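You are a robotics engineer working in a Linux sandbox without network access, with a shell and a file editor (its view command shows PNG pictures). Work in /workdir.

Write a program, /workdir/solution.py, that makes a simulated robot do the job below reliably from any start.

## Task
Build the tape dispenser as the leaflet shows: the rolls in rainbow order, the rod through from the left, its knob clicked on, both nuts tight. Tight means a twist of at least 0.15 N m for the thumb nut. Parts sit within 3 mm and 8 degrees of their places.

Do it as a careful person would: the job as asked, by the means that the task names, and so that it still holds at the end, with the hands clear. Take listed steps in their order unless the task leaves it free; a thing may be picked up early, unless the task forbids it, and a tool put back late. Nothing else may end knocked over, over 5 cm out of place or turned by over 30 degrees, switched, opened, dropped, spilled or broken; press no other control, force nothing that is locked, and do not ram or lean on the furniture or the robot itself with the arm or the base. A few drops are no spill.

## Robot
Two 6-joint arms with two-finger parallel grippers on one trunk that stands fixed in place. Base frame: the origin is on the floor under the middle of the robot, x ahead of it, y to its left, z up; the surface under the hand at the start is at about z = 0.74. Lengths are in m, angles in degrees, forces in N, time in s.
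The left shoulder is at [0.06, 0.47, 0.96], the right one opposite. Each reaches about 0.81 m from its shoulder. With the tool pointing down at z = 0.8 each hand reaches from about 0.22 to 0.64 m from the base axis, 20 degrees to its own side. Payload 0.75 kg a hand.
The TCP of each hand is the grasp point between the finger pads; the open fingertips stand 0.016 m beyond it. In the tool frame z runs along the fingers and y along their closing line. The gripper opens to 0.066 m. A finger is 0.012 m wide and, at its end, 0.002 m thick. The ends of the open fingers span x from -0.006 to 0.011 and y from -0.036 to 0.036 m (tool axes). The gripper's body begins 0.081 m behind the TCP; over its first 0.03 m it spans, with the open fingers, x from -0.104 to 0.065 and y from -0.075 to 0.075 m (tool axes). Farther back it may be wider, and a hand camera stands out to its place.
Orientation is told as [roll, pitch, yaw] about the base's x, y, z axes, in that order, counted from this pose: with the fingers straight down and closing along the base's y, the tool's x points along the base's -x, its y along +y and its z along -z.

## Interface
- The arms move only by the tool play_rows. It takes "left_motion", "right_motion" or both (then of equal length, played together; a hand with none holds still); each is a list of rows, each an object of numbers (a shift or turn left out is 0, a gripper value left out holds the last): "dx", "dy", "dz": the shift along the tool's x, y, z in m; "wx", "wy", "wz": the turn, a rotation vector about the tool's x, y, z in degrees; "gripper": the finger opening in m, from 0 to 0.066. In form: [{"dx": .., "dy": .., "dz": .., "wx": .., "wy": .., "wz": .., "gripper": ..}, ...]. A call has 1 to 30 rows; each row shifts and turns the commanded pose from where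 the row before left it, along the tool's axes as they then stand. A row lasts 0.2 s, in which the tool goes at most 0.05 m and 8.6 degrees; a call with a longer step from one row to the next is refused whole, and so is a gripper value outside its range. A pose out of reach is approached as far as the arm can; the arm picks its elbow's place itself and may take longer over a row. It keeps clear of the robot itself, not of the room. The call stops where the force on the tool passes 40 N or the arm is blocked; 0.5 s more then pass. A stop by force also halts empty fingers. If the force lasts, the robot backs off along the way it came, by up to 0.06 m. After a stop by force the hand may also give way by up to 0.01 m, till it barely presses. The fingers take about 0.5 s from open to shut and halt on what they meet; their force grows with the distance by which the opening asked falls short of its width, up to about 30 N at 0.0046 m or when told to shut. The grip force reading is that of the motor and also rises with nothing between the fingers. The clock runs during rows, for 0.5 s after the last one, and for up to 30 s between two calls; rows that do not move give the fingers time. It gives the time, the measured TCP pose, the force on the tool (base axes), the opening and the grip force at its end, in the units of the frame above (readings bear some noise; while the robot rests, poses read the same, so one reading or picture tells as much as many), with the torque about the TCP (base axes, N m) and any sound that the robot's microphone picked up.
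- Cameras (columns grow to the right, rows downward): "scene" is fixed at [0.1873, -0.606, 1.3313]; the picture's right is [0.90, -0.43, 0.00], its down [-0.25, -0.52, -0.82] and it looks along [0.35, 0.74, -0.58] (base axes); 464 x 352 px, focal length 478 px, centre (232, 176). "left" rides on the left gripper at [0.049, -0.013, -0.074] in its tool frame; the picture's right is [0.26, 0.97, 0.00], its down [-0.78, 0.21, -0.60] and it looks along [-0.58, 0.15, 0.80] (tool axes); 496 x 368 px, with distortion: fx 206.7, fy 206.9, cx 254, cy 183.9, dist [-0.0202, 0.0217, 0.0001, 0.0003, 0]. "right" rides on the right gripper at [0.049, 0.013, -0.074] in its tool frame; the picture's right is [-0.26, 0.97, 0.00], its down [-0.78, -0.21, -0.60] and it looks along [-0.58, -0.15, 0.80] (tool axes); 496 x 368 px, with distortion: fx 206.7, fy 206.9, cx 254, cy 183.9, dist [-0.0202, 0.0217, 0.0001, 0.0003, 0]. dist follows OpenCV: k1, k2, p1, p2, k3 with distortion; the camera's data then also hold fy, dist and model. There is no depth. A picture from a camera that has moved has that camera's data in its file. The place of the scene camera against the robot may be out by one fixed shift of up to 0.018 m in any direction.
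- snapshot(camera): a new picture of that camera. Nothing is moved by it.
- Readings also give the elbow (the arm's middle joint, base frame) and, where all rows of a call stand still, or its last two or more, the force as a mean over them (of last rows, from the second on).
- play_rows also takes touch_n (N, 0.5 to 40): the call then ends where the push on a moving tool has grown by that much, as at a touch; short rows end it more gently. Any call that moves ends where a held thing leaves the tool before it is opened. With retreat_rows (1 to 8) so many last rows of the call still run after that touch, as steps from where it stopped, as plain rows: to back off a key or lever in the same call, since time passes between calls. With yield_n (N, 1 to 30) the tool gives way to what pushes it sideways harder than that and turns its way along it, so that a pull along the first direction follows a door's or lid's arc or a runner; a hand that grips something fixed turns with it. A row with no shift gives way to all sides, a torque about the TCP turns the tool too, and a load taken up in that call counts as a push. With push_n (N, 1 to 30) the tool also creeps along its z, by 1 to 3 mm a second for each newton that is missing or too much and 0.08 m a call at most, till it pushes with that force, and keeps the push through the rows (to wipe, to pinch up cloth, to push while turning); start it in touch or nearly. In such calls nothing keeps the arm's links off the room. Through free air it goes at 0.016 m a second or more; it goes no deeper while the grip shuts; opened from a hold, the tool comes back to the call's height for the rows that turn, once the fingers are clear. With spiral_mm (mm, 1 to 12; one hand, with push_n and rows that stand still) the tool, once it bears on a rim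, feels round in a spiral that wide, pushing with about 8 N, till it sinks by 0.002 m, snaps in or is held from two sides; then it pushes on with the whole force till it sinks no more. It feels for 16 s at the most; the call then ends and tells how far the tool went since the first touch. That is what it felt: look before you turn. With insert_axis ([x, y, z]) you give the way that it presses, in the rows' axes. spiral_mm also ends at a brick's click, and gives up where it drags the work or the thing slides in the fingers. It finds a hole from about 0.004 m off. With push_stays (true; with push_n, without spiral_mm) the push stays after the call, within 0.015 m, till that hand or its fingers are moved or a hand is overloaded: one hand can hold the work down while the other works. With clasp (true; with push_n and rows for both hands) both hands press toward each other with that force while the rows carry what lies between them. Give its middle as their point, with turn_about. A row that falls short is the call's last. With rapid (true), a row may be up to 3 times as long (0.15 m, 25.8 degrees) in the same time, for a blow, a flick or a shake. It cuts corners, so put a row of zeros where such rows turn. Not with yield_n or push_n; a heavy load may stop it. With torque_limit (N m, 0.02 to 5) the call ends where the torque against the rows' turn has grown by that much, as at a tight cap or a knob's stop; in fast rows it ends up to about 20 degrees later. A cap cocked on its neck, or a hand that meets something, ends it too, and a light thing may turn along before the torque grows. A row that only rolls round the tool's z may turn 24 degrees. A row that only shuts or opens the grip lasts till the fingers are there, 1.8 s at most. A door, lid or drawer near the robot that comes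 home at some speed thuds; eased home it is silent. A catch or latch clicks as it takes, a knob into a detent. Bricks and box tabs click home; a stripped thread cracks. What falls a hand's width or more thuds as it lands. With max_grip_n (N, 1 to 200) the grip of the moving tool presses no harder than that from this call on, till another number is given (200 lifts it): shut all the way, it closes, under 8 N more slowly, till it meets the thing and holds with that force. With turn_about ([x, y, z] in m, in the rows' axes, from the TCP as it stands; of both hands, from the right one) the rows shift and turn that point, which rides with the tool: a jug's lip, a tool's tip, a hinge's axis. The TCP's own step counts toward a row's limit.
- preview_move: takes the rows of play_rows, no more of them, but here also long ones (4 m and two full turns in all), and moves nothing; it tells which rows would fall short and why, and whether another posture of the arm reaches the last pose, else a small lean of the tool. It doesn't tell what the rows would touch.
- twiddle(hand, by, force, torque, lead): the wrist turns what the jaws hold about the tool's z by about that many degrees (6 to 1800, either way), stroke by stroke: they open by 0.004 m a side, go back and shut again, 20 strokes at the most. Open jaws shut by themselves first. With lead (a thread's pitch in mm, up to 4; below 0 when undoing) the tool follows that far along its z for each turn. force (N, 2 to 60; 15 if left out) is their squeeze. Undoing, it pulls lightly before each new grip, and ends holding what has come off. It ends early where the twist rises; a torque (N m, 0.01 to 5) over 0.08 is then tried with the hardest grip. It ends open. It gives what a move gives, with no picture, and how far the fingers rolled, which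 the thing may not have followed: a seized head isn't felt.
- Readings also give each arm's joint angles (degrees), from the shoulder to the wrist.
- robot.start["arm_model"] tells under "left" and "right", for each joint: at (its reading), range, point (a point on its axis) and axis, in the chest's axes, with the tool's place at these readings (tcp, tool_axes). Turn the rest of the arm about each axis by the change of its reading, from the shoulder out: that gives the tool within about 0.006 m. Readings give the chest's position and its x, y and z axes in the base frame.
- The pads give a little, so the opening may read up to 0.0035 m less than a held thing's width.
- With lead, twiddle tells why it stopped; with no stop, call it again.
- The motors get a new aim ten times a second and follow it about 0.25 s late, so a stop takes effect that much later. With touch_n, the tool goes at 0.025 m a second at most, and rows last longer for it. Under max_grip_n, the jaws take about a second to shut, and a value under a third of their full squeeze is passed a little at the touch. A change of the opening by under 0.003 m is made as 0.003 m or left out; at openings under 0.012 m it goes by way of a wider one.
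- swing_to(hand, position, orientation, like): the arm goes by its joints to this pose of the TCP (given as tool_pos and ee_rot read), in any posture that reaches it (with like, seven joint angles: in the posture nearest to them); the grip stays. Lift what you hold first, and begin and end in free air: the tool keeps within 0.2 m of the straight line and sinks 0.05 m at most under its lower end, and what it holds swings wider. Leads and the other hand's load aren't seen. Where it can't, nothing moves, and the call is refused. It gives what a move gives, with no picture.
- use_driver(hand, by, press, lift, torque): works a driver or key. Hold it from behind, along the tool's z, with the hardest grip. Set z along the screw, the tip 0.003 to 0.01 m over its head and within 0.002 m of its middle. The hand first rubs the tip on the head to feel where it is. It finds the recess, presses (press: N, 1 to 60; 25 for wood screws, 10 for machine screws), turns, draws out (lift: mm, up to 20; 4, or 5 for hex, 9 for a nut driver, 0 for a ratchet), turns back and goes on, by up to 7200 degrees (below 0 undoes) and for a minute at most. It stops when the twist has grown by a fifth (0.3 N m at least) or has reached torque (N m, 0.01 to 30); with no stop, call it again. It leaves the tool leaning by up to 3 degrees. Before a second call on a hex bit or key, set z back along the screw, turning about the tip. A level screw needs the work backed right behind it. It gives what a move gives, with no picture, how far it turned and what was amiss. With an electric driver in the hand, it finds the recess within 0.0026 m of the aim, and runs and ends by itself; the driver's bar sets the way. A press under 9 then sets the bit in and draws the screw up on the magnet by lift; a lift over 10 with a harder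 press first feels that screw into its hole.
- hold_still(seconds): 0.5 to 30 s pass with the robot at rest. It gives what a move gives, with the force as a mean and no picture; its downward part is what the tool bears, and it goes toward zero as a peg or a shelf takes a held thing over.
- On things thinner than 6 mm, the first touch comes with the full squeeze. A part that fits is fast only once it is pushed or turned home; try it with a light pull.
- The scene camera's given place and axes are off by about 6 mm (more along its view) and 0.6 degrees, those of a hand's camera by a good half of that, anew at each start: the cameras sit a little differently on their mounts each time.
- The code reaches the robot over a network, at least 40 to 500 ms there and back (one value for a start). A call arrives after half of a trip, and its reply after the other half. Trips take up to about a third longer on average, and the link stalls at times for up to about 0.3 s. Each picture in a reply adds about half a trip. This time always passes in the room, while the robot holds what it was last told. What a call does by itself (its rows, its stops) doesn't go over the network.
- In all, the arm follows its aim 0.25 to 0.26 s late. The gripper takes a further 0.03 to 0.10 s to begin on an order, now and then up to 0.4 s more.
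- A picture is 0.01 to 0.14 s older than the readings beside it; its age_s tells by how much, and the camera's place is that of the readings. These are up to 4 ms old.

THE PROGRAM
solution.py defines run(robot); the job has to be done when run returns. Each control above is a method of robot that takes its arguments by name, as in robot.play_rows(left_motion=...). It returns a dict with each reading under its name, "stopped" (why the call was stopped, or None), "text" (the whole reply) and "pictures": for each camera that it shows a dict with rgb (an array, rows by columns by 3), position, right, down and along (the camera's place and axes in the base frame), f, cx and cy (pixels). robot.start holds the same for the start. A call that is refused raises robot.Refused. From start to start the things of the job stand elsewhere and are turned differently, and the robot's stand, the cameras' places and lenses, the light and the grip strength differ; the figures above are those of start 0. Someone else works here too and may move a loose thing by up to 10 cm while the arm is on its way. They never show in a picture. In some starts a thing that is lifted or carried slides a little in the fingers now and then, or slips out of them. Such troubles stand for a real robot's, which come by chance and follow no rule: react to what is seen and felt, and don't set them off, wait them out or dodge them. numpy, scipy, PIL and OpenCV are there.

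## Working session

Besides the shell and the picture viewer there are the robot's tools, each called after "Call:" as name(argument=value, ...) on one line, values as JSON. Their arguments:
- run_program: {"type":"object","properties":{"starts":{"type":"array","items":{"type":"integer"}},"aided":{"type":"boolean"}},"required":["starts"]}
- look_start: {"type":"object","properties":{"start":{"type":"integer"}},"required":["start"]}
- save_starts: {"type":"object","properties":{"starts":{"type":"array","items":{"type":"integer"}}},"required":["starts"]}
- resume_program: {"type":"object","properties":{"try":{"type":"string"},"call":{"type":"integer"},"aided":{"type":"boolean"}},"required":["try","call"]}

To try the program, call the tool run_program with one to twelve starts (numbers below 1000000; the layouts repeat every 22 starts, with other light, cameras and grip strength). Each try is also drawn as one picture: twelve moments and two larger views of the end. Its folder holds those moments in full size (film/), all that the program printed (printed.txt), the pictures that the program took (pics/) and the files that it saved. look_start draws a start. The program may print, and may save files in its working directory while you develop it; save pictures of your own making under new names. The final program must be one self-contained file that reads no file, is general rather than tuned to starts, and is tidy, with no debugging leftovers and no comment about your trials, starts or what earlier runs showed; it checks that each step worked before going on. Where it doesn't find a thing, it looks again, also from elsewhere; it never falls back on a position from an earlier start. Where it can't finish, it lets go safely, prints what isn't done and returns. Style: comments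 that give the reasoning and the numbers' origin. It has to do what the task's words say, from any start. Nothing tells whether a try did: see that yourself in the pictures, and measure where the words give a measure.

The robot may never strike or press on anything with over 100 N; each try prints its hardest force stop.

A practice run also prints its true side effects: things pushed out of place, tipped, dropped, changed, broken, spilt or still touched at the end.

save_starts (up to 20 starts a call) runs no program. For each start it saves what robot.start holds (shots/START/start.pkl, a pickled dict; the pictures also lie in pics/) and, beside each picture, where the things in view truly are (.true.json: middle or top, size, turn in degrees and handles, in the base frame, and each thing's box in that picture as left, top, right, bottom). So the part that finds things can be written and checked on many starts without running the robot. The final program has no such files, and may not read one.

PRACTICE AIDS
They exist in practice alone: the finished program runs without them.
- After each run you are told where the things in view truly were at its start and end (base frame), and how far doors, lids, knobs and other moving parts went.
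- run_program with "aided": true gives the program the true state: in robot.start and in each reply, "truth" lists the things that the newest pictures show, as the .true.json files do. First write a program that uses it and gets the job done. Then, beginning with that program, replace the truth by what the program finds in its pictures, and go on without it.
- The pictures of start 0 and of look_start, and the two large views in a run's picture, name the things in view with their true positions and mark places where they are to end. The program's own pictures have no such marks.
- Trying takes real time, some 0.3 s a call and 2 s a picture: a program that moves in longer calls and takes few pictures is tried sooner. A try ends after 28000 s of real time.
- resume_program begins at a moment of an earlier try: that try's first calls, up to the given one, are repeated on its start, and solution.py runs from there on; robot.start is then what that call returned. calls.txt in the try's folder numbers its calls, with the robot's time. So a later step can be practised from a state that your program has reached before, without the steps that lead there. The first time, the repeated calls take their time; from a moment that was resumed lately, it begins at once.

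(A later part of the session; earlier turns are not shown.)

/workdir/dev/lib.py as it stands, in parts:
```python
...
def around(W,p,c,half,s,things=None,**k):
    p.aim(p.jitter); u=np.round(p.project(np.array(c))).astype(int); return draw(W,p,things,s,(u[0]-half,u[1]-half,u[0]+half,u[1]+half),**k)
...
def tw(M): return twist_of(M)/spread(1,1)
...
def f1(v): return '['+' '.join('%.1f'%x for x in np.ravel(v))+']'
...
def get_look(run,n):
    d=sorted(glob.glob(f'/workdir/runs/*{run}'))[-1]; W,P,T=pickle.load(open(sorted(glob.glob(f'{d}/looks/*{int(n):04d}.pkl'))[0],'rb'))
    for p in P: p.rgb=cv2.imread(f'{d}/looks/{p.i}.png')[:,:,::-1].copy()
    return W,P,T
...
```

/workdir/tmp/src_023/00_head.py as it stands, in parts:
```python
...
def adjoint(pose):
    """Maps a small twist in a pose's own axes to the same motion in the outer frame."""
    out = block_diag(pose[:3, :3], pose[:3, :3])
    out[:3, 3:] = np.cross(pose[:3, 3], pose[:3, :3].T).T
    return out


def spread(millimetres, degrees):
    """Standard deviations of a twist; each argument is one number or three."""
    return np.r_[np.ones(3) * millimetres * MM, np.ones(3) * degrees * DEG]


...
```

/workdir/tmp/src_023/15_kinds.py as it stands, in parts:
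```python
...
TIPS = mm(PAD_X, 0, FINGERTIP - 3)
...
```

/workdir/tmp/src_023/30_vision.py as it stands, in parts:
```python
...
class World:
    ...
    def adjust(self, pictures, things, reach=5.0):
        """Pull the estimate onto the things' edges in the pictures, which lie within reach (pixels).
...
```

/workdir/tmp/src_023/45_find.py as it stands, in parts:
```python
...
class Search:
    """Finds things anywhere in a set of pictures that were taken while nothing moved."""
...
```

View /workdir/tmp/a.png

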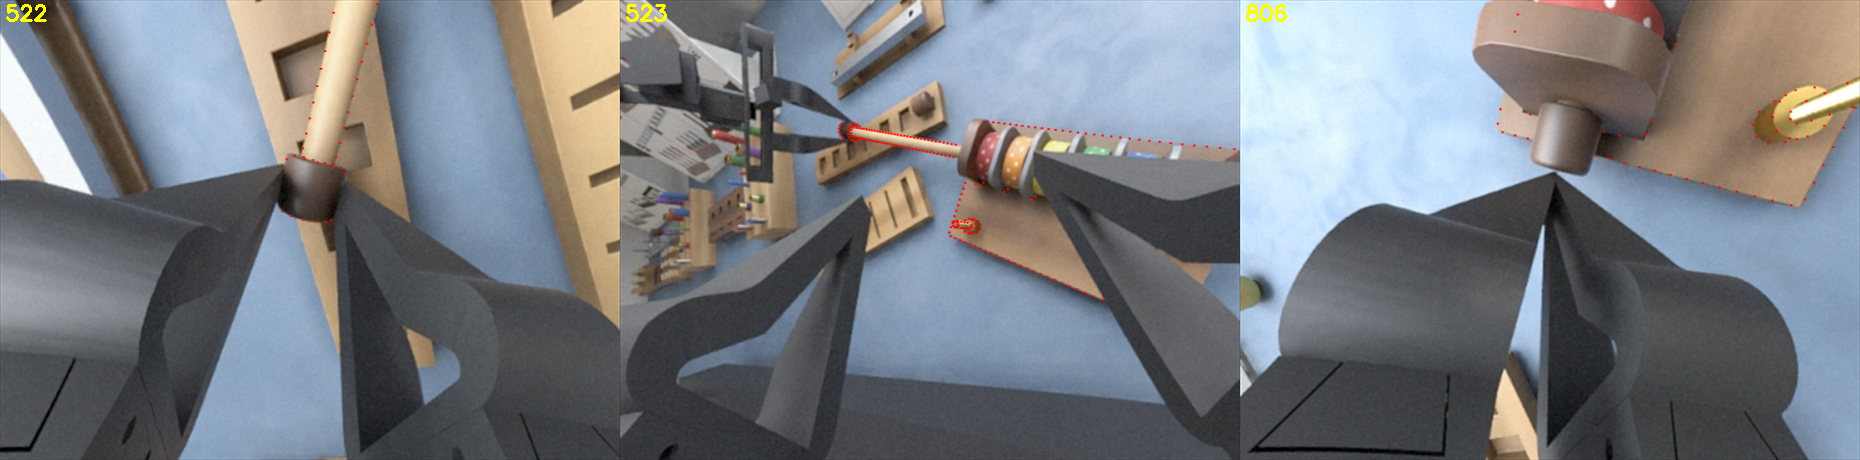

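```bash
cd /workdir && cat > tmp/x.py <<'E'
import sys; sys.path.insert(0,'/workdir/dev')
from lib import *
for r,n in (('021_start24',999),('023_start47',806),('023_start47',936),('023_start49',966)):
    W,P,T=get_look(r,n); b=W.kit[0]; R=[t for t in W.things if t.parent is b]
    for t in R: W.set(t,t.pose,RIDING,b)
    print(r,n,[(t.name,'%.2f/%d'%v) for t,v in W.adjust(P,[b,*R]).items() if v[1]])
E
python tmp/x.py; R=023 W=135 ./p 54 735 802; echo; R=023 W=135 ./p 59 160 182; echo; R=023 W=135 ./p 59 745 770; echo;  R=023 W=135 ./p 61 170 187; ./v 023_start54 0 796 801; cp tmp/a.png tmp/b.png; ./v 023_start59 0 174 762
```

```text
021_start24 999 [('base', '0.34/44'), ('end plate', '0.90/21'), ('divider', '0.62/13'), ('divider', '0.52/42'), ('red roll', '0.65/31'), ('orange roll', '0.54/24'), ('bar', '0.38/16'), ('nut', '0.49/35')]
023_start47 806 [('base', '0.92/59'), ('end plate', '0.15/40'), ('divider', '0.50/8'), ('red roll', '0.25/8'), ('rod', '0.52/21')]
023_start47 936 [('base', '0.93/58'), ('end plate', '0.13/39'), ('divider', '0.88/8'), ('red roll', '0.50/8'), ('rod', '0.55/22')]
023_start49 966 [('base', '0.52/42'), ('end plate', '0.39/33'), ('divider', '0.62/32'), ('divider', '1.00/4'), ('red roll', '0.65/43'), ('orange roll', '0.40/20'), ('bar', '0.89/28'), ('nut', '0.24/38')]
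#735 see lr knob 0.89/73 d1.0,0.7
#742 see lr knob 0.83/86 d0.5,0.6
#742 rests knob [-0.4 0.3 -0.0 -0.0 -0.5 0.3]
#742 fetch knob right 1.0 lean 18 to base [95.0 24.0 33.0]
#745 see r knob 0.73/44 d0.5,1.7 > d0.5,1.7
#748 grip knob [1.0 0.3 1.0 0.2 0.0 0.2] width 20.8 of 22
#753 see lr base 0.87/660 d0.6,0.0 | knob 0.70/57 d1.2,0.2 > d1.2,1.3
#757 LOW rod 0.00/0 [-0.3 -0.1 0.0 -0.0 -0.2 0.4]
#757 see l base 0.81/32 d1.3,0.7 > d0.3,0.4
#760 LOW rod 0.00/0 [-0.0 0.0 0.9 -0.0 0.0 0.0]
#760 see l base 0.82/50 d0.5,0.1 > d0.9,0.0
#760 pushed to 0.3 of 1.0, seen [0.0 -0.0 -0.0 -0.0 0.0 0.0] [-7.3 10.2 4.6]
#763 see lr base 0.76/246 d1.0,0.5 > d1.0,0.5 | knob 0.61/28 d0.1,0.6 > d1.3,3.4
#770 feed 0 aim [0.0 0.0 0.0] start [0.1 0.2 0.2]
#771 gone [-10.0 1.5 1.3] [-9.4 -10.5 3.4]
#772 squeeze 3 [6.5 -4.6 -2.0] [-1.3 -0.3 0.4] [-8.7 -2.3 -0.9] [0.0 0.1 0.0]
#773 squeeze 5 [15.1 -7.6 -0.4] [-1.4 0.3 0.6] [-16.7 -6.1 0.6] [0.5 0.7 0.3]
#774 squeeze 7 [16.1 -6.7 1.9] [-1.5 1.5 1.0] [-21.2 -6.0 0.4] [0.8 1.0 0.6]
 #775 play_rows {'heard': 'snap'}
#775 squeeze 9 [15.8 -0.5 2.0] [-2.0 2.4 1.4] [-19.9 -2.9 1.3] [1.1 1.5 1.0]
#784 LOW knob 0.60/42 [0.7 0.8 -0.5 0.0 0.4 -0.5]
#784 LOW knob 0.60/0 [0.7 0.8 -0.5 0.0 0.4 -0.5]
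#784 see r base 0.83/454 d3.0,0.1 | knob 0.60/42 d1.2,0.6 > d1.2,0.6
#784 rests knob [0.7 0.8 -0.5 0.0 0.4 -0.5]
#784 == STATE t=1372 cpu=84 mem=313
#784 fetch bar left 7.9 lean 31 to base [0.0 -42.0 34.0]
#786 see l rest 0.89/218 d0.5,0.3 | bar 1.00/94 d0.3,2.2
#789 grip bar [-0.3 -0.0 -0.2 0.1 -0.1 0.1] width 20.5 of 21
#796 LOW bar 0.47/160 [0.1 0.2 1.3 0.5 0.6 0.2]
#796 LOW bar 0.47/0 [0.1 0.2 1.3 0.5 0.6 0.2]
Looking again: the bar is not seen where it was expected
#796 == STATE trouble t=1405 cpu=88 mem=313
#801 LOW bar 0.40/126 [0.4 -0.5 -0.0 0.7 -0.4 0.4]
#801 LOW bar 0.40/0 [0.4 -0.5 -0.0 0.7 -0.4 0.4]
Looking again: the bar is not seen where it was expected
#801 == STATE trouble t=1417 cpu=89 mem=313

#161 see r roll ra 0.88/251 d0.3,0.5 | violet 0.96/24 d0.3,0.4
#168 grip violet roll [-0.2 -0.8 0.1 0.4 -0.1 -0.1] width 14.9 of 18
#174 LOW violet roll 0.35/74 [0.3 0.3 1.6 -0.2 -1.1 0.6]
#174 LOW violet roll 0.35/0 [0.3 0.3 1.6 -0.2 -1.1 0.6]
Looking again: the violet roll is not seen where it was expected
#174 == STATE trouble t=360 cpu=38 mem=228
#181 LOW violet roll 0.39/72 [0.1 0.1 1.9 -0.4 -1.0 0.3]
#181 LOW violet roll 0.39/0 [0.1 0.1 1.9 -0.4 -1.0 0.3]
Looking again: the violet roll is not seen where it was expected
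#181 == STATE trouble t=378 cpu=38 mem=228

#750 LOW knob 0.60/42 [0.7 0.9 -0.3 -0.0 -0.0 -0.3]
#750 LOW knob 0.60/0 [0.7 0.9 -0.3 -0.0 -0.0 -0.3]
#750 see r base 0.67/464 d3.3,0.2 > d4.4,0.1 | knob 0.60/42 d1.1,0.3 > d1.1,0.3 | violet 0.71/7 d0.2,0.1
#750 rests knob [0.6 0.8 -0.3 -0.0 -0.0 -0.3]
#750 == STATE t=1460 cpu=88 mem=235
#750 fetch bar right 9.6 lean 42 to None [510.0 -240.0 746.0]
#752 see r rest 0.82/171 d1.1,0.3 | bar 0.99/81 d0.7,2.8
#757 grip bar [-0.2 0.2 1.1 0.3 -0.2 0.1] width 20.4 of 21
#762 LOW bar 0.42/172 [0.3 -0.9 0.3 -0.1 0.6 0.5]
#762 LOW bar 0.42/0 [0.3 -0.9 0.3 -0.1 0.6 0.5]
Looking again: the bar is not seen where it was expected
#762 == STATE trouble t=1488 cpu=92 mem=235
#770 LOW bar 0.39/163 [0.4 -0.8 0.1 -0.1 -0.5 0.1]
#770 LOW bar 0.39/0 [0.4 -0.8 0.1 -0.1 -0.5 0.1]
Looking again: the bar is not seen where it was expected
#770 == STATE trouble t=1508 cpu=92 mem=235

#173 see lr base 0.89/796 d0.1,0.0 | violet 0.85/85 d0.5,0.6
#173 rests violet roll [0.3 0.2 0.3 0.0 0.5 0.4]
#173 == STATE t=369 cpu=34 mem=229
#173 fetch red roll left 1.6 lean 23 to base [-65.0 24.0 31.0]
#177 see l roll ra 1.00/248 d0.6,0.0 | red rol 0.85/26 d0.8,1.0
#180 grip red roll [-0.8 -0.4 0.3 0.1 0.0 -0.1] width 40.3 of 42
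#184 LOW red roll 0.54/48 [-0.7 -0.7 0.7 -0.1 0.2 -0.1]
#184 LOW red roll 0.54/0 [-0.7 -0.7 0.7 -0.1 0.2 -0.1]
Looking again: the red roll is not seen where it was expected
#184 == STATE trouble t=406 cpu=35 mem=229
#186 LOW red roll 0.50/50 [-0.8 -0.7 0.5 -0.2 0.2 -0.3]
#186 LOW red roll 0.50/0 [-0.8 -0.7 0.5 -0.2 0.2 -0.3]
Looking again: the red roll is not seen where it was expected
#186 == STATE trouble t=409 cpu=36 mem=229
```

View /workdir/tmp/b.png

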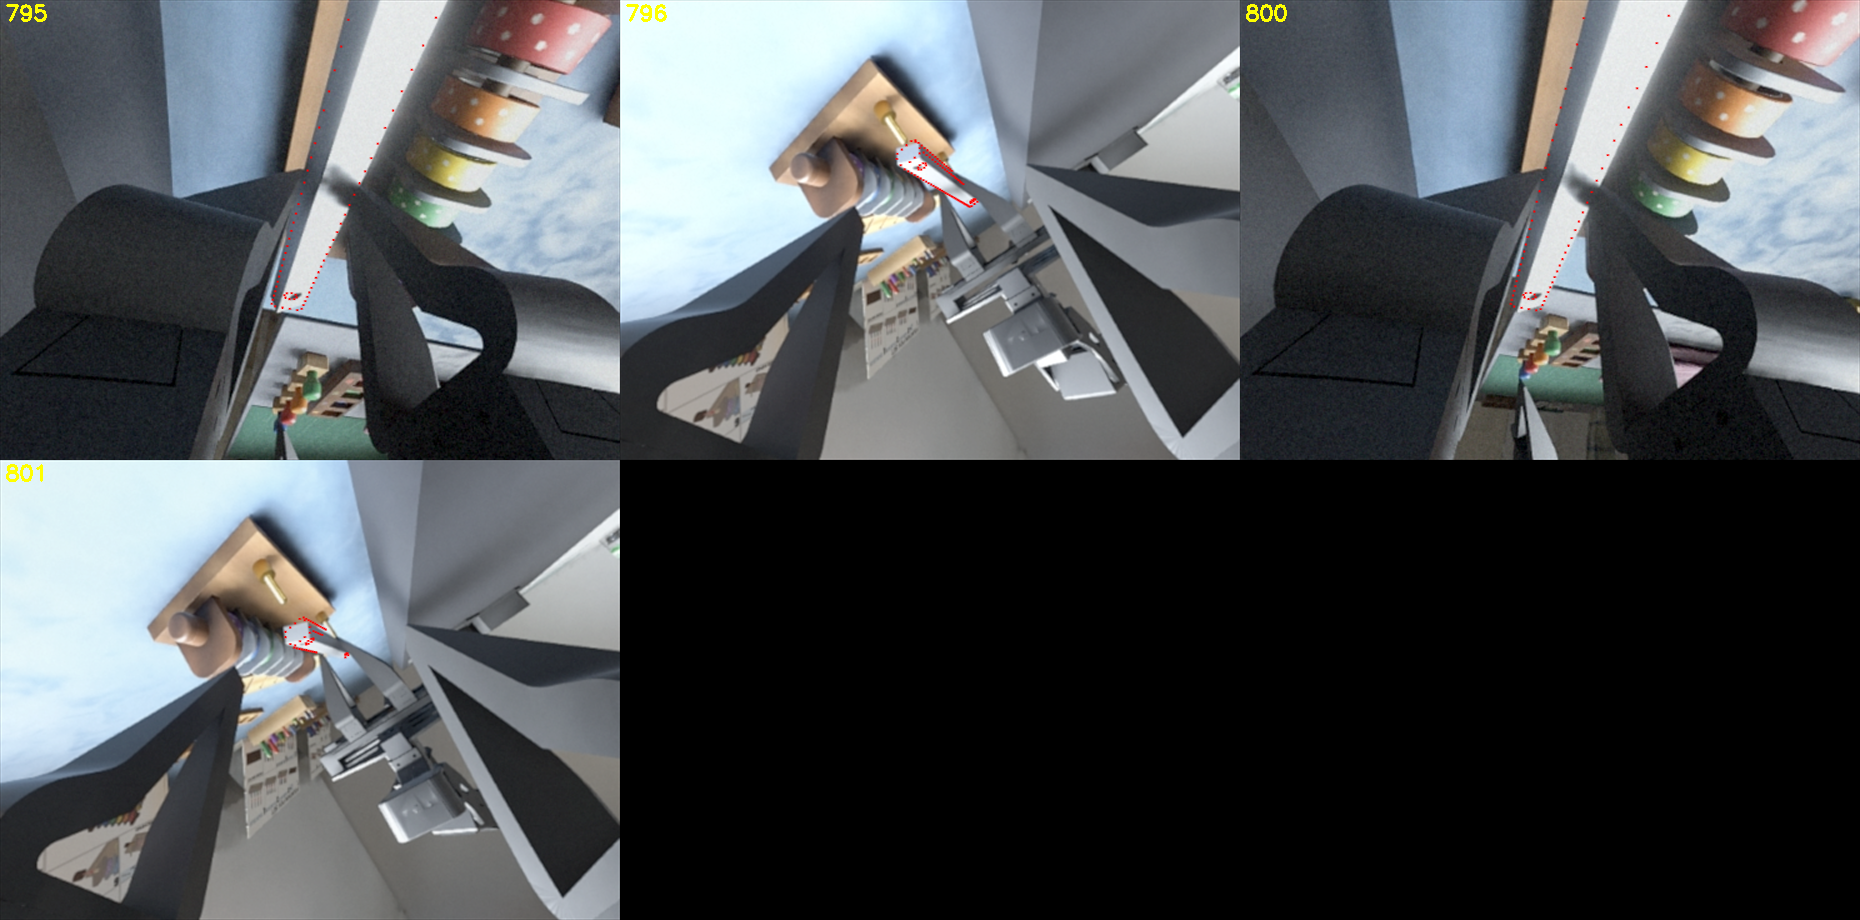

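View /workdir/tmp/a.png

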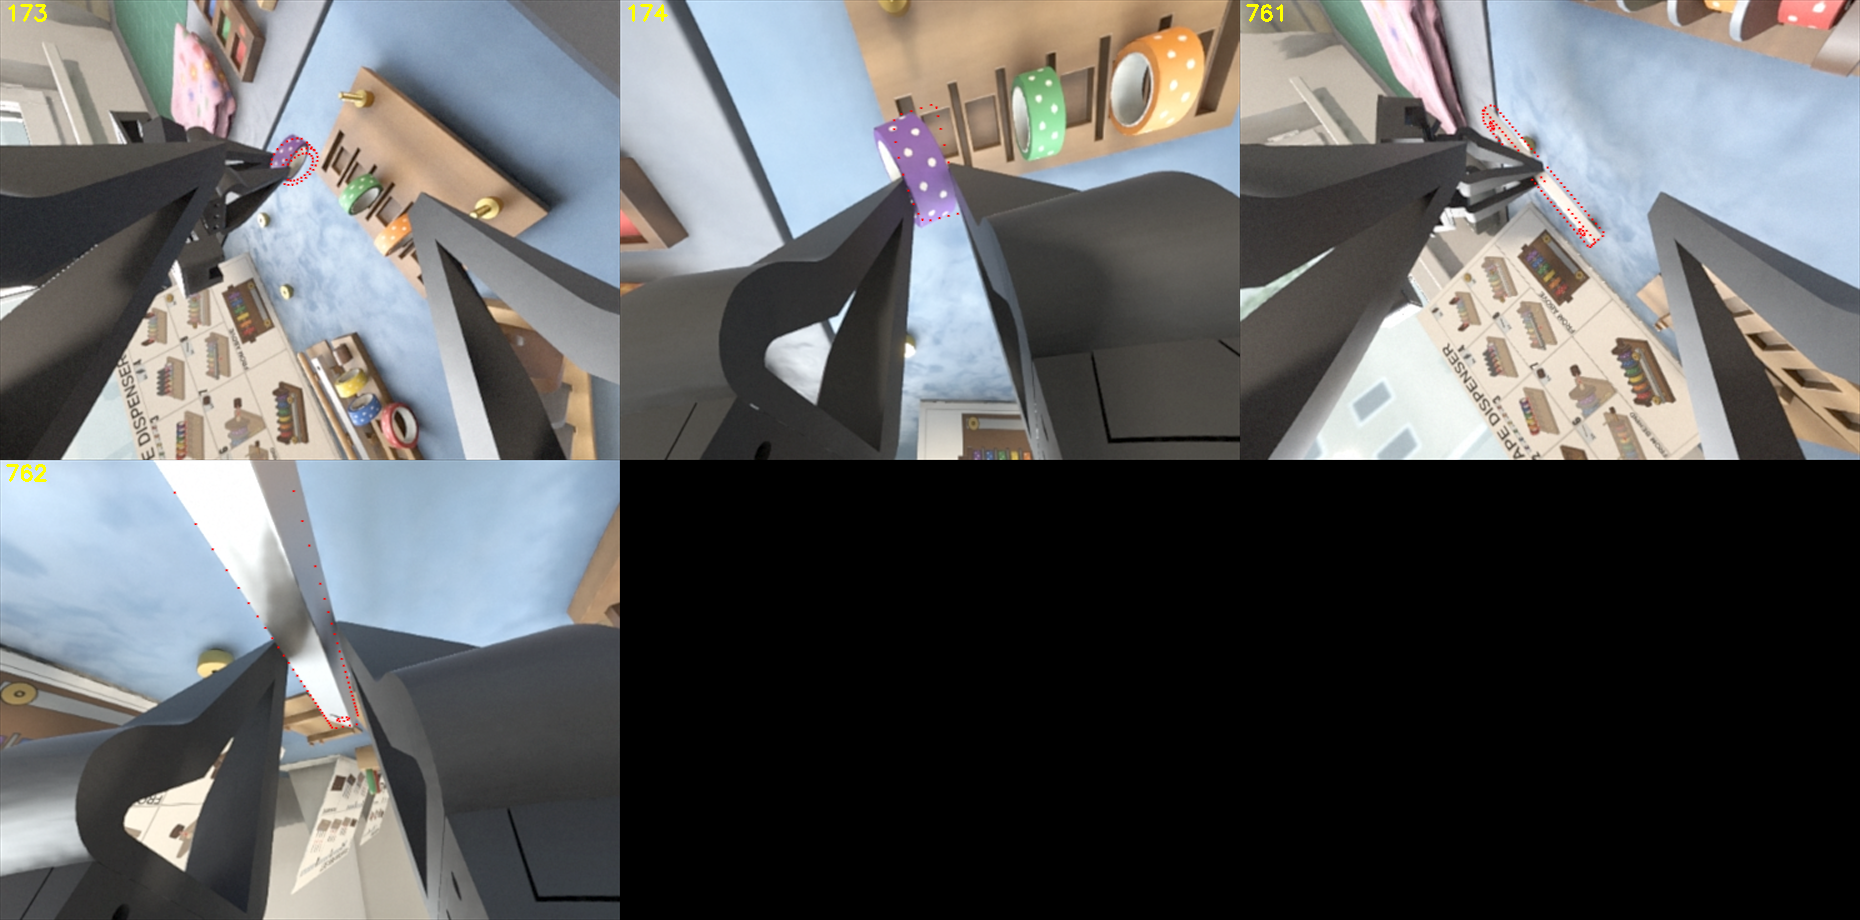

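```bash
cd /workdir && sed -n 75,144p src/15_kinds.py; cat > tmp/x.py <<'E'
import sys; sys.path.insert(0,'/workdir/dev')
from lib import *
for r,n in (('023_start54',796),('023_start54',864),('023_start59',174),('023_start59',211),('023_start59',762),('023_start61',184)):
    W,P,T=get_look(r,n); t=T[-1]; L0=t.local; S=Search(W,P); a=t.parent
    print(r,n,t.name,'axes in tool',f1(10*L0[:3,:3].T),'at',f1((inv(TIPS)@L0)[:3,3]/MM))
    d=adjoint(inv(t.local)@TIPS)@np.diag(spread((2,1,2),(6,5,4)))
    pose=t.pose; t.parent,t.local=None,pose
    s=S.around(t,pose,d,[],0,30); print('   ',s,f1(tw(inv(a.pose@TIPS)@t.pose@inv(L0)@TIPS)), f1(10*(inv(a.pose)@t.pose)[:3,:3].T))
E
python tmp/x.py
```

```text
        return bool(norm(thing.pose[:3, 3] - self.pose[:3, 3]) < millimetres * MM
                    and skew(thing.kind, thing.pose, self.pose) < degrees)


def skew(kind, a, b):
    """The angle between two poses of a thing, its symmetry aside."""
    if kind in ("roll", "rod", "knob", "nut"):
        cosine = (inv(a) @ b).diagonal()[2 if kind == "nut" else 0]
        return np.degrees(np.arccos(np.clip(abs(cosine) if kind == "roll" else cosine, -1, 1)))
    return angle_between(combine(a, SYMMETRY[kind]), b).min()


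def seats_on(carriers, kind):
    return [Seat(carrier, local) for carrier in carriers for local in SEATS.get((kind, carrier.kind), ())]


def free_seats(world, kind):
    return [seat for seat in seats_on(world.things, kind) if not any(seat.has(other, 13, 181) for other in world.all(kind, "knob"))]


class Grasps:
    """Ways to hold one kind of thing: tool poses in its axes, its width there, and the cost of fitting it so held."""

    def __init__(self):
        self.poses, self.closings = np.zeros((2, 0, 4, 4))
        self.widths, self.costs, self.flat = np.zeros((3, 0))

    def add(self, frame, leans, beyond, width, cost=0.0, askew=0, flat=False):
        """Close along a frame's y, the hand leaning toward its x, with the fingertips some mm beyond its origin.

        Jaws that close askew square the thing up. flat says that it has to lie on its face for this grasp.
        """
        poses, closings = (combine(frame, turn(X, np.multiply(askew, k)), turn(Y, leans), mm(z=-beyond), PINCH) for k in (0, 1))
        self.poses, self.closings = np.r_[self.poses, poses], np.r_[self.closings, closings]
        self.widths, self.costs, self.flat = np.c_[[self.widths, self.costs, self.flat], np.tile([[width * MM], [cost], [flat]], len(poses))]
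        return self


FACES = turn(Z, 90)
LEANS = np.arange(-50, 51, 10)
UNABLE = 1000.0  # the cost of what cannot be done


def plate_grasps(thickness, top):
    """A plate is fitted held by its faces or across its width. One that has fallen may offer no more than its hole and one edge."""
    grasps = Grasps().add(mm(z=10 + 0.38 * top) @ FACES, LEANS, 0, thickness).add(EYE, (40, 50), thickness / 5 - 0.8, 50, 4)
    grasps.add(turn(X, (45, 90, 135, 180)) @ mm(z=18) @ FACES, (-50, -25, 0, 25, 50), 0, thickness, 4)
    grasps.add(EYE, (20, 70, 90, 110, 130), thickness / 3, 50, UNABLE)
    for angle, edge in ((0, 25), (90, top), (-90, -PLATE_FOOT)):  # a fingertip in the hole bears 4.7 mm off its middle
        grasps.add(turn(X, angle) @ mm(y=(edge + 4.7) / 2), (-110, -90, -70, 70, 90, 110), thickness / 3, edge - 4.7,
                   UNABLE, flat=True)
    return grasps


# A leaning fingertip meets a round side 2 mm past its widest, so it must reach at least that far.
# The rod's head and the knob end next to an end plate, so there the hand has to lean outward.
GRASPS = {
    "base": Grasps().add(mm((-13, 13), AXIS_Y - 3, BASE_TOP) @ FACES, (-20, 0, 20), 4.5, 35),
    "roll": (Grasps().add(mm(z=11) @ FACES, 0, 0, 15).add(EYE, (0, 20, 35, 45, 55, 70, 90), 3.5, 42, 0.3)
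             .add(mm(2, 18), (40, 50, 70, 90), 0, 6, UNABLE, flat=True).add(mm(z=12) @ FACES, (-15, 0, 15), 0, 18, 2, askew=13)),
    "divider": plate_grasps(4, 26).add(turn(X, 90) @ mm(y=-1), (50, 70, 90, 110, 130), 1.3, 54, UNABLE),
    "end plate": plate_grasps(9, 34),
    "rod": Grasps().add(mm(-93), LEANS[:5], 4, 22).add(mm((-65, -15, 30)), LEANS, 4, 12, UNABLE),
    "knob": Grasps().add(mm(2), (15, 30, 45, 55), 3.5, 22).add(EYE, (-90, -70, -45, -20, 0, 70, 90), 3.5, 22, UNABLE),
    "bar": (Grasps().add(EYE, LEANS[5:], 2.5, 18).add(mm(45), LEANS, 2.5, 18, 1)
            .add(mm((0, 45)), LEANS, 2.5, 19, 3, askew=(-12, 12)).add(mm((0, 45)), LEANS, 3.5, 21, 6, askew=(-28, 28))),
    "nut": Grasps().add(mm(z=2.5), np.arange(0, 181, 15), 3, 24),
}
# Shut fingertips whose edge bears on the middle of the rod's head.
NUDGES = combine(turn(X, SPINS), mm(-ROD_TIP), turn(Y, (-22, -30, -40, -50)), mm(-5), PINCH)
023_start54 796 bar axes in tool [-9.8 0.1 1.8 0.1 10.0 -0.1 -1.8 -0.1 -9.8] at [-0.7 -0.1 -1.8]
    0.9387755102040817 [-0.1 -0.0 1.3 27.4 -0.8 -4.3] [-9.9 -0.0 1.7 0.7 8.9 4.5 -1.5 4.6 -8.8]
023_start54 864 bar axes in tool [-9.9 0.4 1.3 0.3 10.0 -0.3 -1.3 -0.2 -9.9] at [-0.7 0.6 -2.6]
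    0.9597701149425287 [-0.3 -0.9 1.3 21.3 -8.1 0.9] [-10.0 -0.1 -0.0 -0.1 9.4 3.4 0.0 3.4 -9.4]
023_start59 174 violet roll axes in tool [-0.1 -10.0 -0.2 -10.0 0.1 -0.9 0.9 0.2 -10.0] at [2.7 0.4 13.0]
    0.8846153846153846 [-3.0 -3.2 1.8 23.0 7.0 1.4] [-0.1 -9.1 -4.1 -10.0 -0.0 0.4 -0.4 4.1 -9.1]
023_start59 211 violet roll axes in tool [-0.1 -10.0 -0.2 -10.0 0.1 0.8 -0.8 0.2 -10.0] at [2.0 0.1 13.3]
    0.8641975308641975 [2.3 -2.7 1.1 23.3 -13.2 -3.4] [-0.2 -9.1 -4.2 -9.9 0.8 -1.4 1.6 4.1 -9.0]
023_start59 762 bar axes in tool [8.7 -0.0 -4.9 0.0 -10.0 0.1 -4.9 -0.1 -8.7] at [-0.1 0.6 0.1]
    0.9318181818181818 [3.6 -0.6 -1.0 -24.0 0.1 13.6] [8.7 -0.0 -4.9 2.3 -8.8 4.1 -4.3 -4.7 -7.7]
023_start61 184 red roll axes in tool [9.4 0.0 3.4 -0.6 -9.8 1.7 3.4 -1.8 -9.2] at [-1.2 0.6 -1.2]
    0.875 [-0.4 -0.1 2.5 3.3 0.4 1.0] [9.4 -0.0 3.4 -0.4 -9.9 1.1 3.4 -1.2 -9.3]
```

```bash
cd /workdir && for d in runs/019_* runs/021_* runs/023_*; do grep -A2 -E "grip (bar .* of (19|21)|.* roll .* of 18)" $d/out.txt | grep -v "^--" | sed -E 's/  */ /g; s/\[[^]]*\] width/w/; s/(base|rest|roll ra) [0-9.]+\/[0-9]+ d[0-9.,]+ \|//' | grep -E "grip|see|LOW" | cut -c1-60 | tr '\n' ' ' | sed "s/^/${d:5} /;s/$/\n/"; done | cut -c1-330; cat src/40_plan.py
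```

```text
019_start26 #133 grip violet roll w 14.8 of 18 #138 LOW violet roll 0.42/73 [-0.8 -0.6 0.7 -0.0 2.0 1.1] #138 see lr  violet 0.42/73 d1.2,2.3 | violet 0.86/0 d3.9,12 
019_start30 #117 grip violet roll w 14.8 of 18 #124 see lr  violet 0.69/67 d2.1,3.3 | violet 0.96/0 d4.8,12 #130 see lr  violet 0.96/75 d0.9,1.1 
019_start37 #222 grip violet roll w 14.8 of 18 #329 grip violet roll w 14.4 of 18 #429 grip violet roll w 14.8 of 18 
021_start24 #670 grip bar w 17.3 of 19 #679 see lr  bar 0.91/173 d2.5,1.1 #682 see lr  bar 0.95/160 d0.3,0.2 
021_start33 #913 grip bar w 17.3 of 19 #919 see lr  bar 0.96/156 d1.6,0.9 #922 see lr  bar 0.95/157 d0.7,0.9 
021_start34 #678 grip bar w 17.2 of 19 #684 see lr  bar 0.95/111 d0.7,0.3 #687 see lr  bar 0.96/123 d0.1,0.3 
021_start35 #550 grip bar w 17.4 of 19 #558 see lr  bar 0.95/151 d1.2,0.8 #561 see lr  bar 0.95/150 d0.3,0.8 
023_start48 #816 grip bar w 17.2 of 19 #822 see l bar 0.91/46 d1.3,0.6 #828 see l bar 0.98/55 d0.7,1.0 
023_start50 #301 grip yellow roll w 14.6 of 18 #308 LOW yellow roll 0.56/63 [1.3 0.9 1.1 0.8 -0.6 0.7] #308 LOW yellow roll 0.56/0 [1.3 0.9 1.1 0.8 -0.6 0.7] 
023_start52 #98 grip violet roll w 14.4 of 18 #104 LOW violet roll 0.59/86 [-1.2 1.5 -0.2 1.2 3.7 -0.4] #104 LOW violet roll 0.59/0 [-1.2 1.5 -0.2 1.2 3.7 -0.4] 
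023_start54 #789 grip bar w 20.5 of 21 #796 LOW bar 0.47/160 [0.1 0.2 1.3 0.5 0.6 0.2] #796 LOW bar 0.47/0 [0.1 0.2 1.3 0.5 0.6 0.2] 
023_start59 #168 grip violet roll w 14.9 of 18 #174 LOW violet roll 0.35/74 [0.3 0.3 1.6 -0.2 -1.1 0.6] #174 LOW violet roll 0.35/0 [0.3 0.3 1.6 -0.2 -1.1 0.6] #757 grip bar w 20.4 of 21 #762 LOW bar 0.42/172 [0.3 -0.9 0.3 -0.1 0.6 0.5] #762 LOW bar 0.42/0 [0.3 -0.9 0.3 -0.1 0.6 0.5] 
023_start60 #833 grip bar w 17.3 of 19 #840 see lr  bar 0.98/168 d0.9,0.9 #843 see lr  bar 0.98/166 d0.1,0.7 
# ---------------------------------------------------------------------------- planning

# The joints' ranges, less a margin. A straighter elbow reads its own friction as a force stop,
# and near a straight wrist the two rolling joints would have to race.
LOWEST = np.array([-60, -70, 38, -150, 10, -168])
HIGHEST = np.array([120, 68.3, 165, 150, 121, 168])
STEEPEST = 58.0  # the hand's body meets the table if the tool leans farther
PLAY = 9 * MM    # the jaws open this much wider than what they are to take
DETOUR = 5.0     # the cost of putting a thing down on the way to take it anew
PARK = np.array([5.0, -25, 120, 0, 80, 0])  # drawn back beside the work, where an arm neither hides nor hinders


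def gaps(solids, obstacles, enough):
    """Least distance, up to enough, from each of a stack of placings of some solids to the obstacles."""
    least = np.full(len(solids[0][1]), enough)
    others = [(hull, inv(pose), carry(pose, hull.centre[None])[0]) for shape, pose in obstacles for hull in shape.hulls]
    for shape, poses in solids:
        for hull in shape.hulls:
            centres = carry(poses, hull.centre[None])
            apart = norm(centres - np.reshape([each[2] for each in others], (-1, 3))) - [each[0].radius for each in others]
            for k in np.flatnonzero(apart.min(0) < hull.radius + enough):
                other, back, _ = others[k]
                near = np.flatnonzero((apart[:, k] < hull.radius + least) & (least > 0))
                near = near[other.parted(hull, back @ poses[near]) < least[near]]
                near = near[hull.parted(other, inv(back @ poses[near])) < least[near]]
                if len(near):
                    least[near] = np.minimum(least[near], other.gap(hull, back @ poses[near]))
    return least


def tilt_of(tools):
    return np.degrees(np.arccos(np.clip(-tools[..., 2, 2], -1, 1)))


def stretch_cost(shoulder, elbow):
    cost = (np.maximum(72 - elbow, 0) / 20) ** 2 + (np.maximum(50 - elbow, 0) / 5) ** 2
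    return np.where((elbow < LOWEST[2]) | (shoulder > HIGHEST[1]), UNABLE, cost)


def posture_cost(joints):
    wrist = (np.maximum(30 - joints[..., 4], 0) / 15) ** 2 + (joints[..., 3] / 110) ** 2 + (joints[..., 5] / 250) ** 2
    outside = ((joints < LOWEST) | (joints > HIGHEST)).any(-1)
    return stretch_cost(joints[..., 1], joints[..., 2]) + wrist + UNABLE * outside


def lean_cost(tools):
    # Jaws that do not close level press the thing on its support, and the lower finger soon meets that.
    return (tilt_of(tools) / 55) ** 2 + (tools[..., 2, 1] / 0.45) ** 2


def holds(kind, pose, taking=False):
    """All tool poses from above that hold a thing lying so, with the number of each one's grasp and a cost for leaning."""
    grasps = GRASPS[kind]
    tools = combine(pose, SYMMETRY[kind], grasps.closings if taking else grasps.poses)
    numbers = np.arange(len(tools)) % len(grasps.poses)
    able = (tilt_of(tools) < STEEPEST) & (np.abs(tools[:, 2, 1]) < 0.6) & (abs(pose[2, 0]) >= 0.75 * grasps.flat[numbers])
    return tools[able], numbers[able], lean_cost(tools[able])


def released(kind, seat):
    """Where a thing is let go: plates slide the last bit, which leaves the fingers room beside the rolls."""
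    return mm(z=4 if kind in PLATES else 0.5) @ seat.pose


def least_by(numbers, costs, count):
    """The least cost (last axis) for each number below count."""
    return np.stack([costs[..., numbers == k].min(-1, initial=UNABLE) for k in range(count)], -1)


class Planner:
    """Chooses grasps, ways and places to look from. It moves nothing."""

    def __init__(self, world):
        self.world = world
        self.arms = world.arms

    def other(self, arm):
        return self.arms[arm is self.arms[0]]

    def standing(self, but=()):
        """Solids of the things that no hand holds, but for some and what rides on them."""
        return [(thing.shape, thing.pose) for thing in self.world.things
                if not {thing, thing.parent} & {*but, *self.arms}]

    def room(self, arm, joints, width, but=(), rival=(), loaded=False):
        """The room around a hand for each row of joints, in mm as they count for a finger, up to 10: to known things, and to clutter.

        The hand's body swings farther and is known less well, so it needs more. The robot itself
        keeps its arms apart, so the rival's solids need the most.
        """
        solids, obstacles = arm.solids(joints, width), self.standing(but) + [(BEAM, EYE)]
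        fine = solids[:2] + [(thing.shape, solids[2][1] @ thing.local)
                             for thing in self.world.things if loaded and thing.parent is arm]
        rooms, heights = [gaps(fine, obstacles, 10 * MM), gaps(solids[2:], obstacles, 25 * MM) / 2.5], []
        if rival:
            rooms.append((gaps(fine + solids[2:], rival, 45 * MM) - 15 * MM) / 3)
        for group, floor, share in ((fine, TABLE - 6 * MM, 1), (solids[2:], TABLE, 0.4)):
            points = np.hstack([carry(poses, hull.points[::3]) for shape, poses in group for hull in shape.hulls])
            rooms.append((points[..., 2].min(1) - floor) * share)
            heights.append((points[..., 2] - self.world.clutter.height(points)).min(1))
        # The clutter's heights are upper bounds, so reaching into them is costly but not ruled out.
        return np.array([np.min(rooms, 0) / MM, np.interp(np.min(heights, 0) / MM, (-40, 0, 12), (1.2, 4, 10))])

    def price(self, arm, tools, widths, costs=0.0, run_up=None, **around):
        """The cost of putting the tool in each pose with its fingers so wide, perhaps after a straight run-up."""
        joints = arm.joints_for(tools)
        passed = [joints] if run_up is None else arm.joints_for(shift(np.outer(np.linspace(0, 1, 5), run_up))[:, None] @ tools)
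        costs = costs + posture_cost(np.array(passed)).max(0)
        able = np.flatnonzero(costs < UNABLE)
        if len(able):
            room, over = self.room(arm, joints[able], np.broadcast_to(widths, costs.shape)[able], **around)
            costs[able] += UNABLE * (room < 0.3) + (np.maximum(6 - room, 0) / 2.2) ** 2 + (np.maximum(7 - over, 0) / 1.5) ** 2
        return costs

    def handling(self, arm, thing, pose, taking, wanted=None, run_up=50 * MM * Z):
        """For each grasp: the cost of the best tool pose for taking a thing that lies so, or for putting it so, and that pose."""
        grasps = GRASPS[thing.kind]
        tools, numbers, costs = holds(thing.kind, pose, taking)
        if wanted is not None:
            costs[~wanted[numbers]] = UNABLE
        costs = self.price(arm, tools, grasps.widths[numbers] + (PLAY if taking else PLAY / 3), costs, run_up, but=[thing])
        best = np.tile(EYE, (len(grasps.poses), 1, 1))
        for row in np.argsort(-costs):
            best[numbers[row]] = tools[row]
        return least_by(numbers, costs, len(grasps.poses)), best

    def rough(self, arm, kind, local, carriers):
        """The same from reach alone, for a thing that rides on each of a stack of level carriers."""
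        tools, numbers, costs = holds(kind, local)
        wrists = carry(inv(arm.root) @ carriers, tools[:, :3, 3] - HAND * tools[:, :3, 2])
        costs = costs + stretch_cost(*arm.reach(wrists)[1:])
        # How far the low parts of the hand reach back toward the beam depends on the carrier's heading alone.
        hand = np.hstack([carry(tools, np.vstack([hull.corners for hull in arm.palm.hulls])),
                          carry(tools, mm(0, (-40, 40), -45)[:, :3, 3])])
        headings, which = np.unique(carriers[:, 0, :3], axis=0, return_inverse=True)
        back = np.where(hand[..., 2:] + carriers[0, 2, 3] < BEAM_Z * MM, hand @ headings.T, np.inf).min(1).T[which]
        costs = costs + UNABLE * (carriers[:, :1, 3] + back < (BEAM_X + 10) * MM)
        return least_by(numbers, costs, len(GRASPS[kind].poses))

    def takes(self, thing):
        """For each arm, the cost and the tool pose of each grasp. After mishaps, chance brings other grasps to the fore."""
        takes = {arm: self.handling(arm, thing, thing.pose, True) for arm in self.arms}
        return {arm: (costs + self.world.random.uniform(0, 2 * max(thing.mishaps - 1, 0), len(costs)), tools)
                for arm, (costs, tools) in takes.items()}

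    def puts(self, thing, seat):
        """For each arm that may fill a seat on the base, the cost of doing so with each grasp."""
        puts, run_up = {}, seat.run_up(thing.kind)
        for arm in self.arms:
            puts[arm] = self.handling(arm, thing, released(thing.kind, seat), False, run_up=run_up)[0] + GRASPS[thing.kind].costs
            if thing.kind == "rod":
                puts[arm] += self.handling(arm, thing, shift(run_up) @ seat.pose, False)[0]
            if thing.kind == "knob":  # the other hand has to back the rod
                rod = self.world.all("rod")[0]
                puts[arm] += self.nudging(self.other(arm), rod, rod.pose).min()
        return puts

    def nudging(self, arm, rod, home, rival=()):
        """The cost of each way to push the rod home from where it lies."""
        tools = home @ NUDGES
        costs = (tilt_of(tools) / 55) ** 2 + UNABLE * (tilt_of(tools) > STEEPEST)
        return self.price(arm, tools, 0, costs, (rod.pose @ mm(-15) - home)[:3, 3], but=[rod], rival=rival)

    def pairing(self, things, seats):
        """Which of some like parts goes to which seat next.

        The hardest pair comes first, while there are still free seats in which to hand it over.
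        """
        takes, puts = [self.takes(thing) for thing in things], [self.puts(things[0], seat) for seat in seats]
        costs = np.array([[min(min((take[arm][0] + put[arm]).min() for arm in put),
                               2 * DETOUR + min(take[arm][0].min() for arm in put) + min(each.min() for each in put.values()))
                           for put in puts] for take in takes])
        row, column = max(zip(*linear_sum_assignment(costs)), key=lambda pair: costs[pair] * (costs[pair] < UNABLE))
        return things[row], seats[column]

    def transfer(self, thing, seat):
        """The next carry of a thing toward its seat.

        Returns the whole cost, the arm, the tool's pose on the thing, its width there, and where to put it.
        That is None if the thing can be taken but not set down squarely.
        """
        grasps, takes, puts = GRASPS[thing.kind], self.takes(thing), self.puts(thing, seat)

        def cheapest(onward, place):
            arm = min(onward, key=lambda arm: (takes[arm][0] + onward[arm]).min())
            costs = takes[arm][0] + onward[arm]
            return costs.min(), arm, takes[arm][1][costs.argmin()], grasps.widths[costs.argmin()], place

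        best = cheapest(puts, seat)
        if best[0] < min(take[0].min() for take in takes.values()) + min(put.min() for put in puts.values()) + DETOUR + 1:
            return best
        places, guesses = self.stopovers(thing), []
        for place in places:
            there = {arm: self.rough(arm, thing.kind, place.pose, EYE[None])[0] for arm in self.arms}
            guesses.append(min((takes[arm][0] + there[arm]).min() for arm in takes)
                           + min((there[arm] + puts[arm]).min() for arm in puts) + DETOUR)
        order = np.argsort(guesses)
        for k in [k for k in order if places[k].carrier][:8] + [k for k in order if not places[k].carrier][:12]:
            if guesses[k] < min(best[0] - 1, UNABLE):
                pose = places[k].pose
                later = min((self.handling(arm, thing, pose, True, puts[arm] < UNABLE)[0] + puts[arm]).min() for arm in puts)
                first = {arm: self.handling(arm, thing, pose, False, takes[arm][0] < UNABLE)[0] + later + DETOUR
                         for arm in takes}
                best = min(best, cheapest(first, places[k]), key=lambda option: option[0])
        return best if best[0] < UNABLE else cheapest(dict.fromkeys(self.arms, min(put.min() for put in puts.values())), None)

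    def setting(self, thing, places):
        """The cheapest of some places for a thing as it is held: the cost, the place, and the turn of its symmetry."""
        arm, turns = thing.parent, combine(SYMMETRY[thing.kind])
        tools = combine([released(thing.kind, place) for place in places], inv(thing.local @ turns))
        costs = self.price(arm, tools, arm.width + PLAY / 3, lean_cost(tools), places[0].run_up(thing.kind), but=[thing])
        return costs.min(), places[costs.argmin() // len(turns)], turns[costs.argmin() % len(turns)]

    def stopovers(self, thing):
        """Where a thing can wait for another grasp: on the mat, where plates and rolls have to lie flat, or those in free seats."""
        thin = thing.kind in PLATES + ["roll"]
        poses = self.free_spots(thing, RESTS[thing.kind][:1 if thin else None], np.arange(0, 360, 360 if thing.kind == "roll" else 20))
        return thin * free_seats(self.world, thing.kind) + [Seat(None, pose) for pose in self.world.random.permutation(poses)[:400]]

    def free_spots(self, thing, rests, yaws, margin=0.025):
        """Poses for a thing on the bare mat, with a margin to everything else."""
        x, y = np.mgrid[0.24:0.62:0.03, -0.3:0.3:0.03].reshape(2, -1)
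        poses = combine(shift(np.c_[x, y, 0 * x + TABLE]), turn(Z, yaws), rests)
        outline = np.vstack([hull.points[::4] for hull in thing.shape.hulls[:2]])
        poses = poses[self.world.clutter.distance(carry(poses, outline)).min(1) > margin]
        return poses[gaps([(thing.shape, poses)], self.standing([thing]), margin) >= margin] if len(poses) else poses

    def detours(self, arm, goal):
        """The joints at the corners of ever wider ways to a goal: straight, over the top, and round by some point."""
        ends, random = np.array([arm.joints, arm.joints_for(goal)]), self.world.random
        for k, height in enumerate([0, 0.09, 0.13, 0.18, 0.24, 0.32, *random.uniform(0.05, 0.2, 40)]):
            over = np.array([arm.pose, goal])
            over[:, 2, 3] = np.maximum(over[:, 2, 3], TABLE + height)
            corners = arm.joints_for(over)
            if k > 5:
                corners = np.insert(corners, 1, random.normal(dot(random.dirichlet((1, 1, 1), 6), np.c_[corners.T, PARK]), 15), 0)
            yield [ends[0], *np.clip(corners, np.minimum(LOWEST, ends.min(0)), np.maximum(HIGHEST, ends.max(0))), ends[1]]

    def route(self, arm, goal):
        """Joints along a way to the goal that keeps clear of everything, as low as it can be; or None."""
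        rival, best = self.other(arm).solids(self.other(arm).joints, self.other(arm).width), (np.inf, None)
        for stops in self.detours(arm, goal):
            if len(stops) > 4 and best[0] < 4:
                break
            path = np.vstack([np.linspace(a, b, int(np.abs((b - a) / (1, 1, 1, 3, 3, 5)).max()) + 2)
                              for a, b in zip(stops, stops[1:])])
            room = self.room(arm, path, arm.width, rival=rival, loaded=True).min(0)
            places = arm.pose_at(path)[:, :3, 3]
            # Near a tight start or goal the way may be as tight as they are.
            need = np.min([room[end] - 1 + norm(places - places[end]) / MM / 8 for end in (0, -1)], 0)
            lack = (np.minimum(need, 9.5) - room).max()
            if lack <= 0:
                return path
            if lack < best[0] and room.min() > min(room[0], room[-1], 4) - 1:
                best = lack, path
        return best[1]

    def viewpoints(self, arm, targets, rival, unlike, across):
        """Tool poses, best first, from which a hand's camera sees the target points.

        They keep clear of the rival's solids, differ from its sight line, and look across the direction that matters most.
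        """
        centre, distance = targets.mean(0), 0.15
        ahead = np.degrees(np.arctan2(*(centre - arm.shoulder)[1::-1]))
        tools = combine(shift(centre), turn(Z, ahead + np.array([-35, 0, 35])), turn(Y, (0, -25, -50)), TOOL_DOWN,
                        turn(Z, np.arange(0, 360, 30)))
        # This sight line passes just beyond the open fingertips, where they hide nothing.
        sight = arm.mount[:3, :3] @ unit(Z - 0.25 * Y)
        reaches = distance * np.array([1, 1.3, 1.8])
        tools = combine(tools, shift(-arm.mount[:3, 3] - np.outer(reaches, sight)))
        joints, eyes = arm.joints_for(tools), (tools @ arm.mount)[:, :3, 3]
        costs = 3 * np.log(norm(eyes - centre) / distance) + np.abs(joints - arm.joints).sum(1) / 400
        costs += 3 * np.maximum(unit(centre - eyes) @ unlike, 0) ** 4 + 4 * (unit(centre - eyes) @ across) ** 2
        near = [thing for thing in self.world.things if norm(thing.pose[:3, 3] - centre) < 12 * MM]
        for target in targets:
            hidden = np.zeros(len(tools), bool)
            for shape, pose in [*rival, *self.standing(near), (BEAM, EYE)]:
                for hull in shape.hulls:
                    hidden |= hull.blocks(carry(inv(pose), target[None])[0], carry(inv(pose), eyes), -1 * MM)
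            costs += hidden * 6 / len(targets)
        first = np.argsort(costs + posture_cost(joints))[:120]
        costs = self.price(arm, tools[first], WIDE, costs[first], rival=rival)
        order = np.argsort(costs)
        return tools[first[order[costs[order] < 12]]]
```

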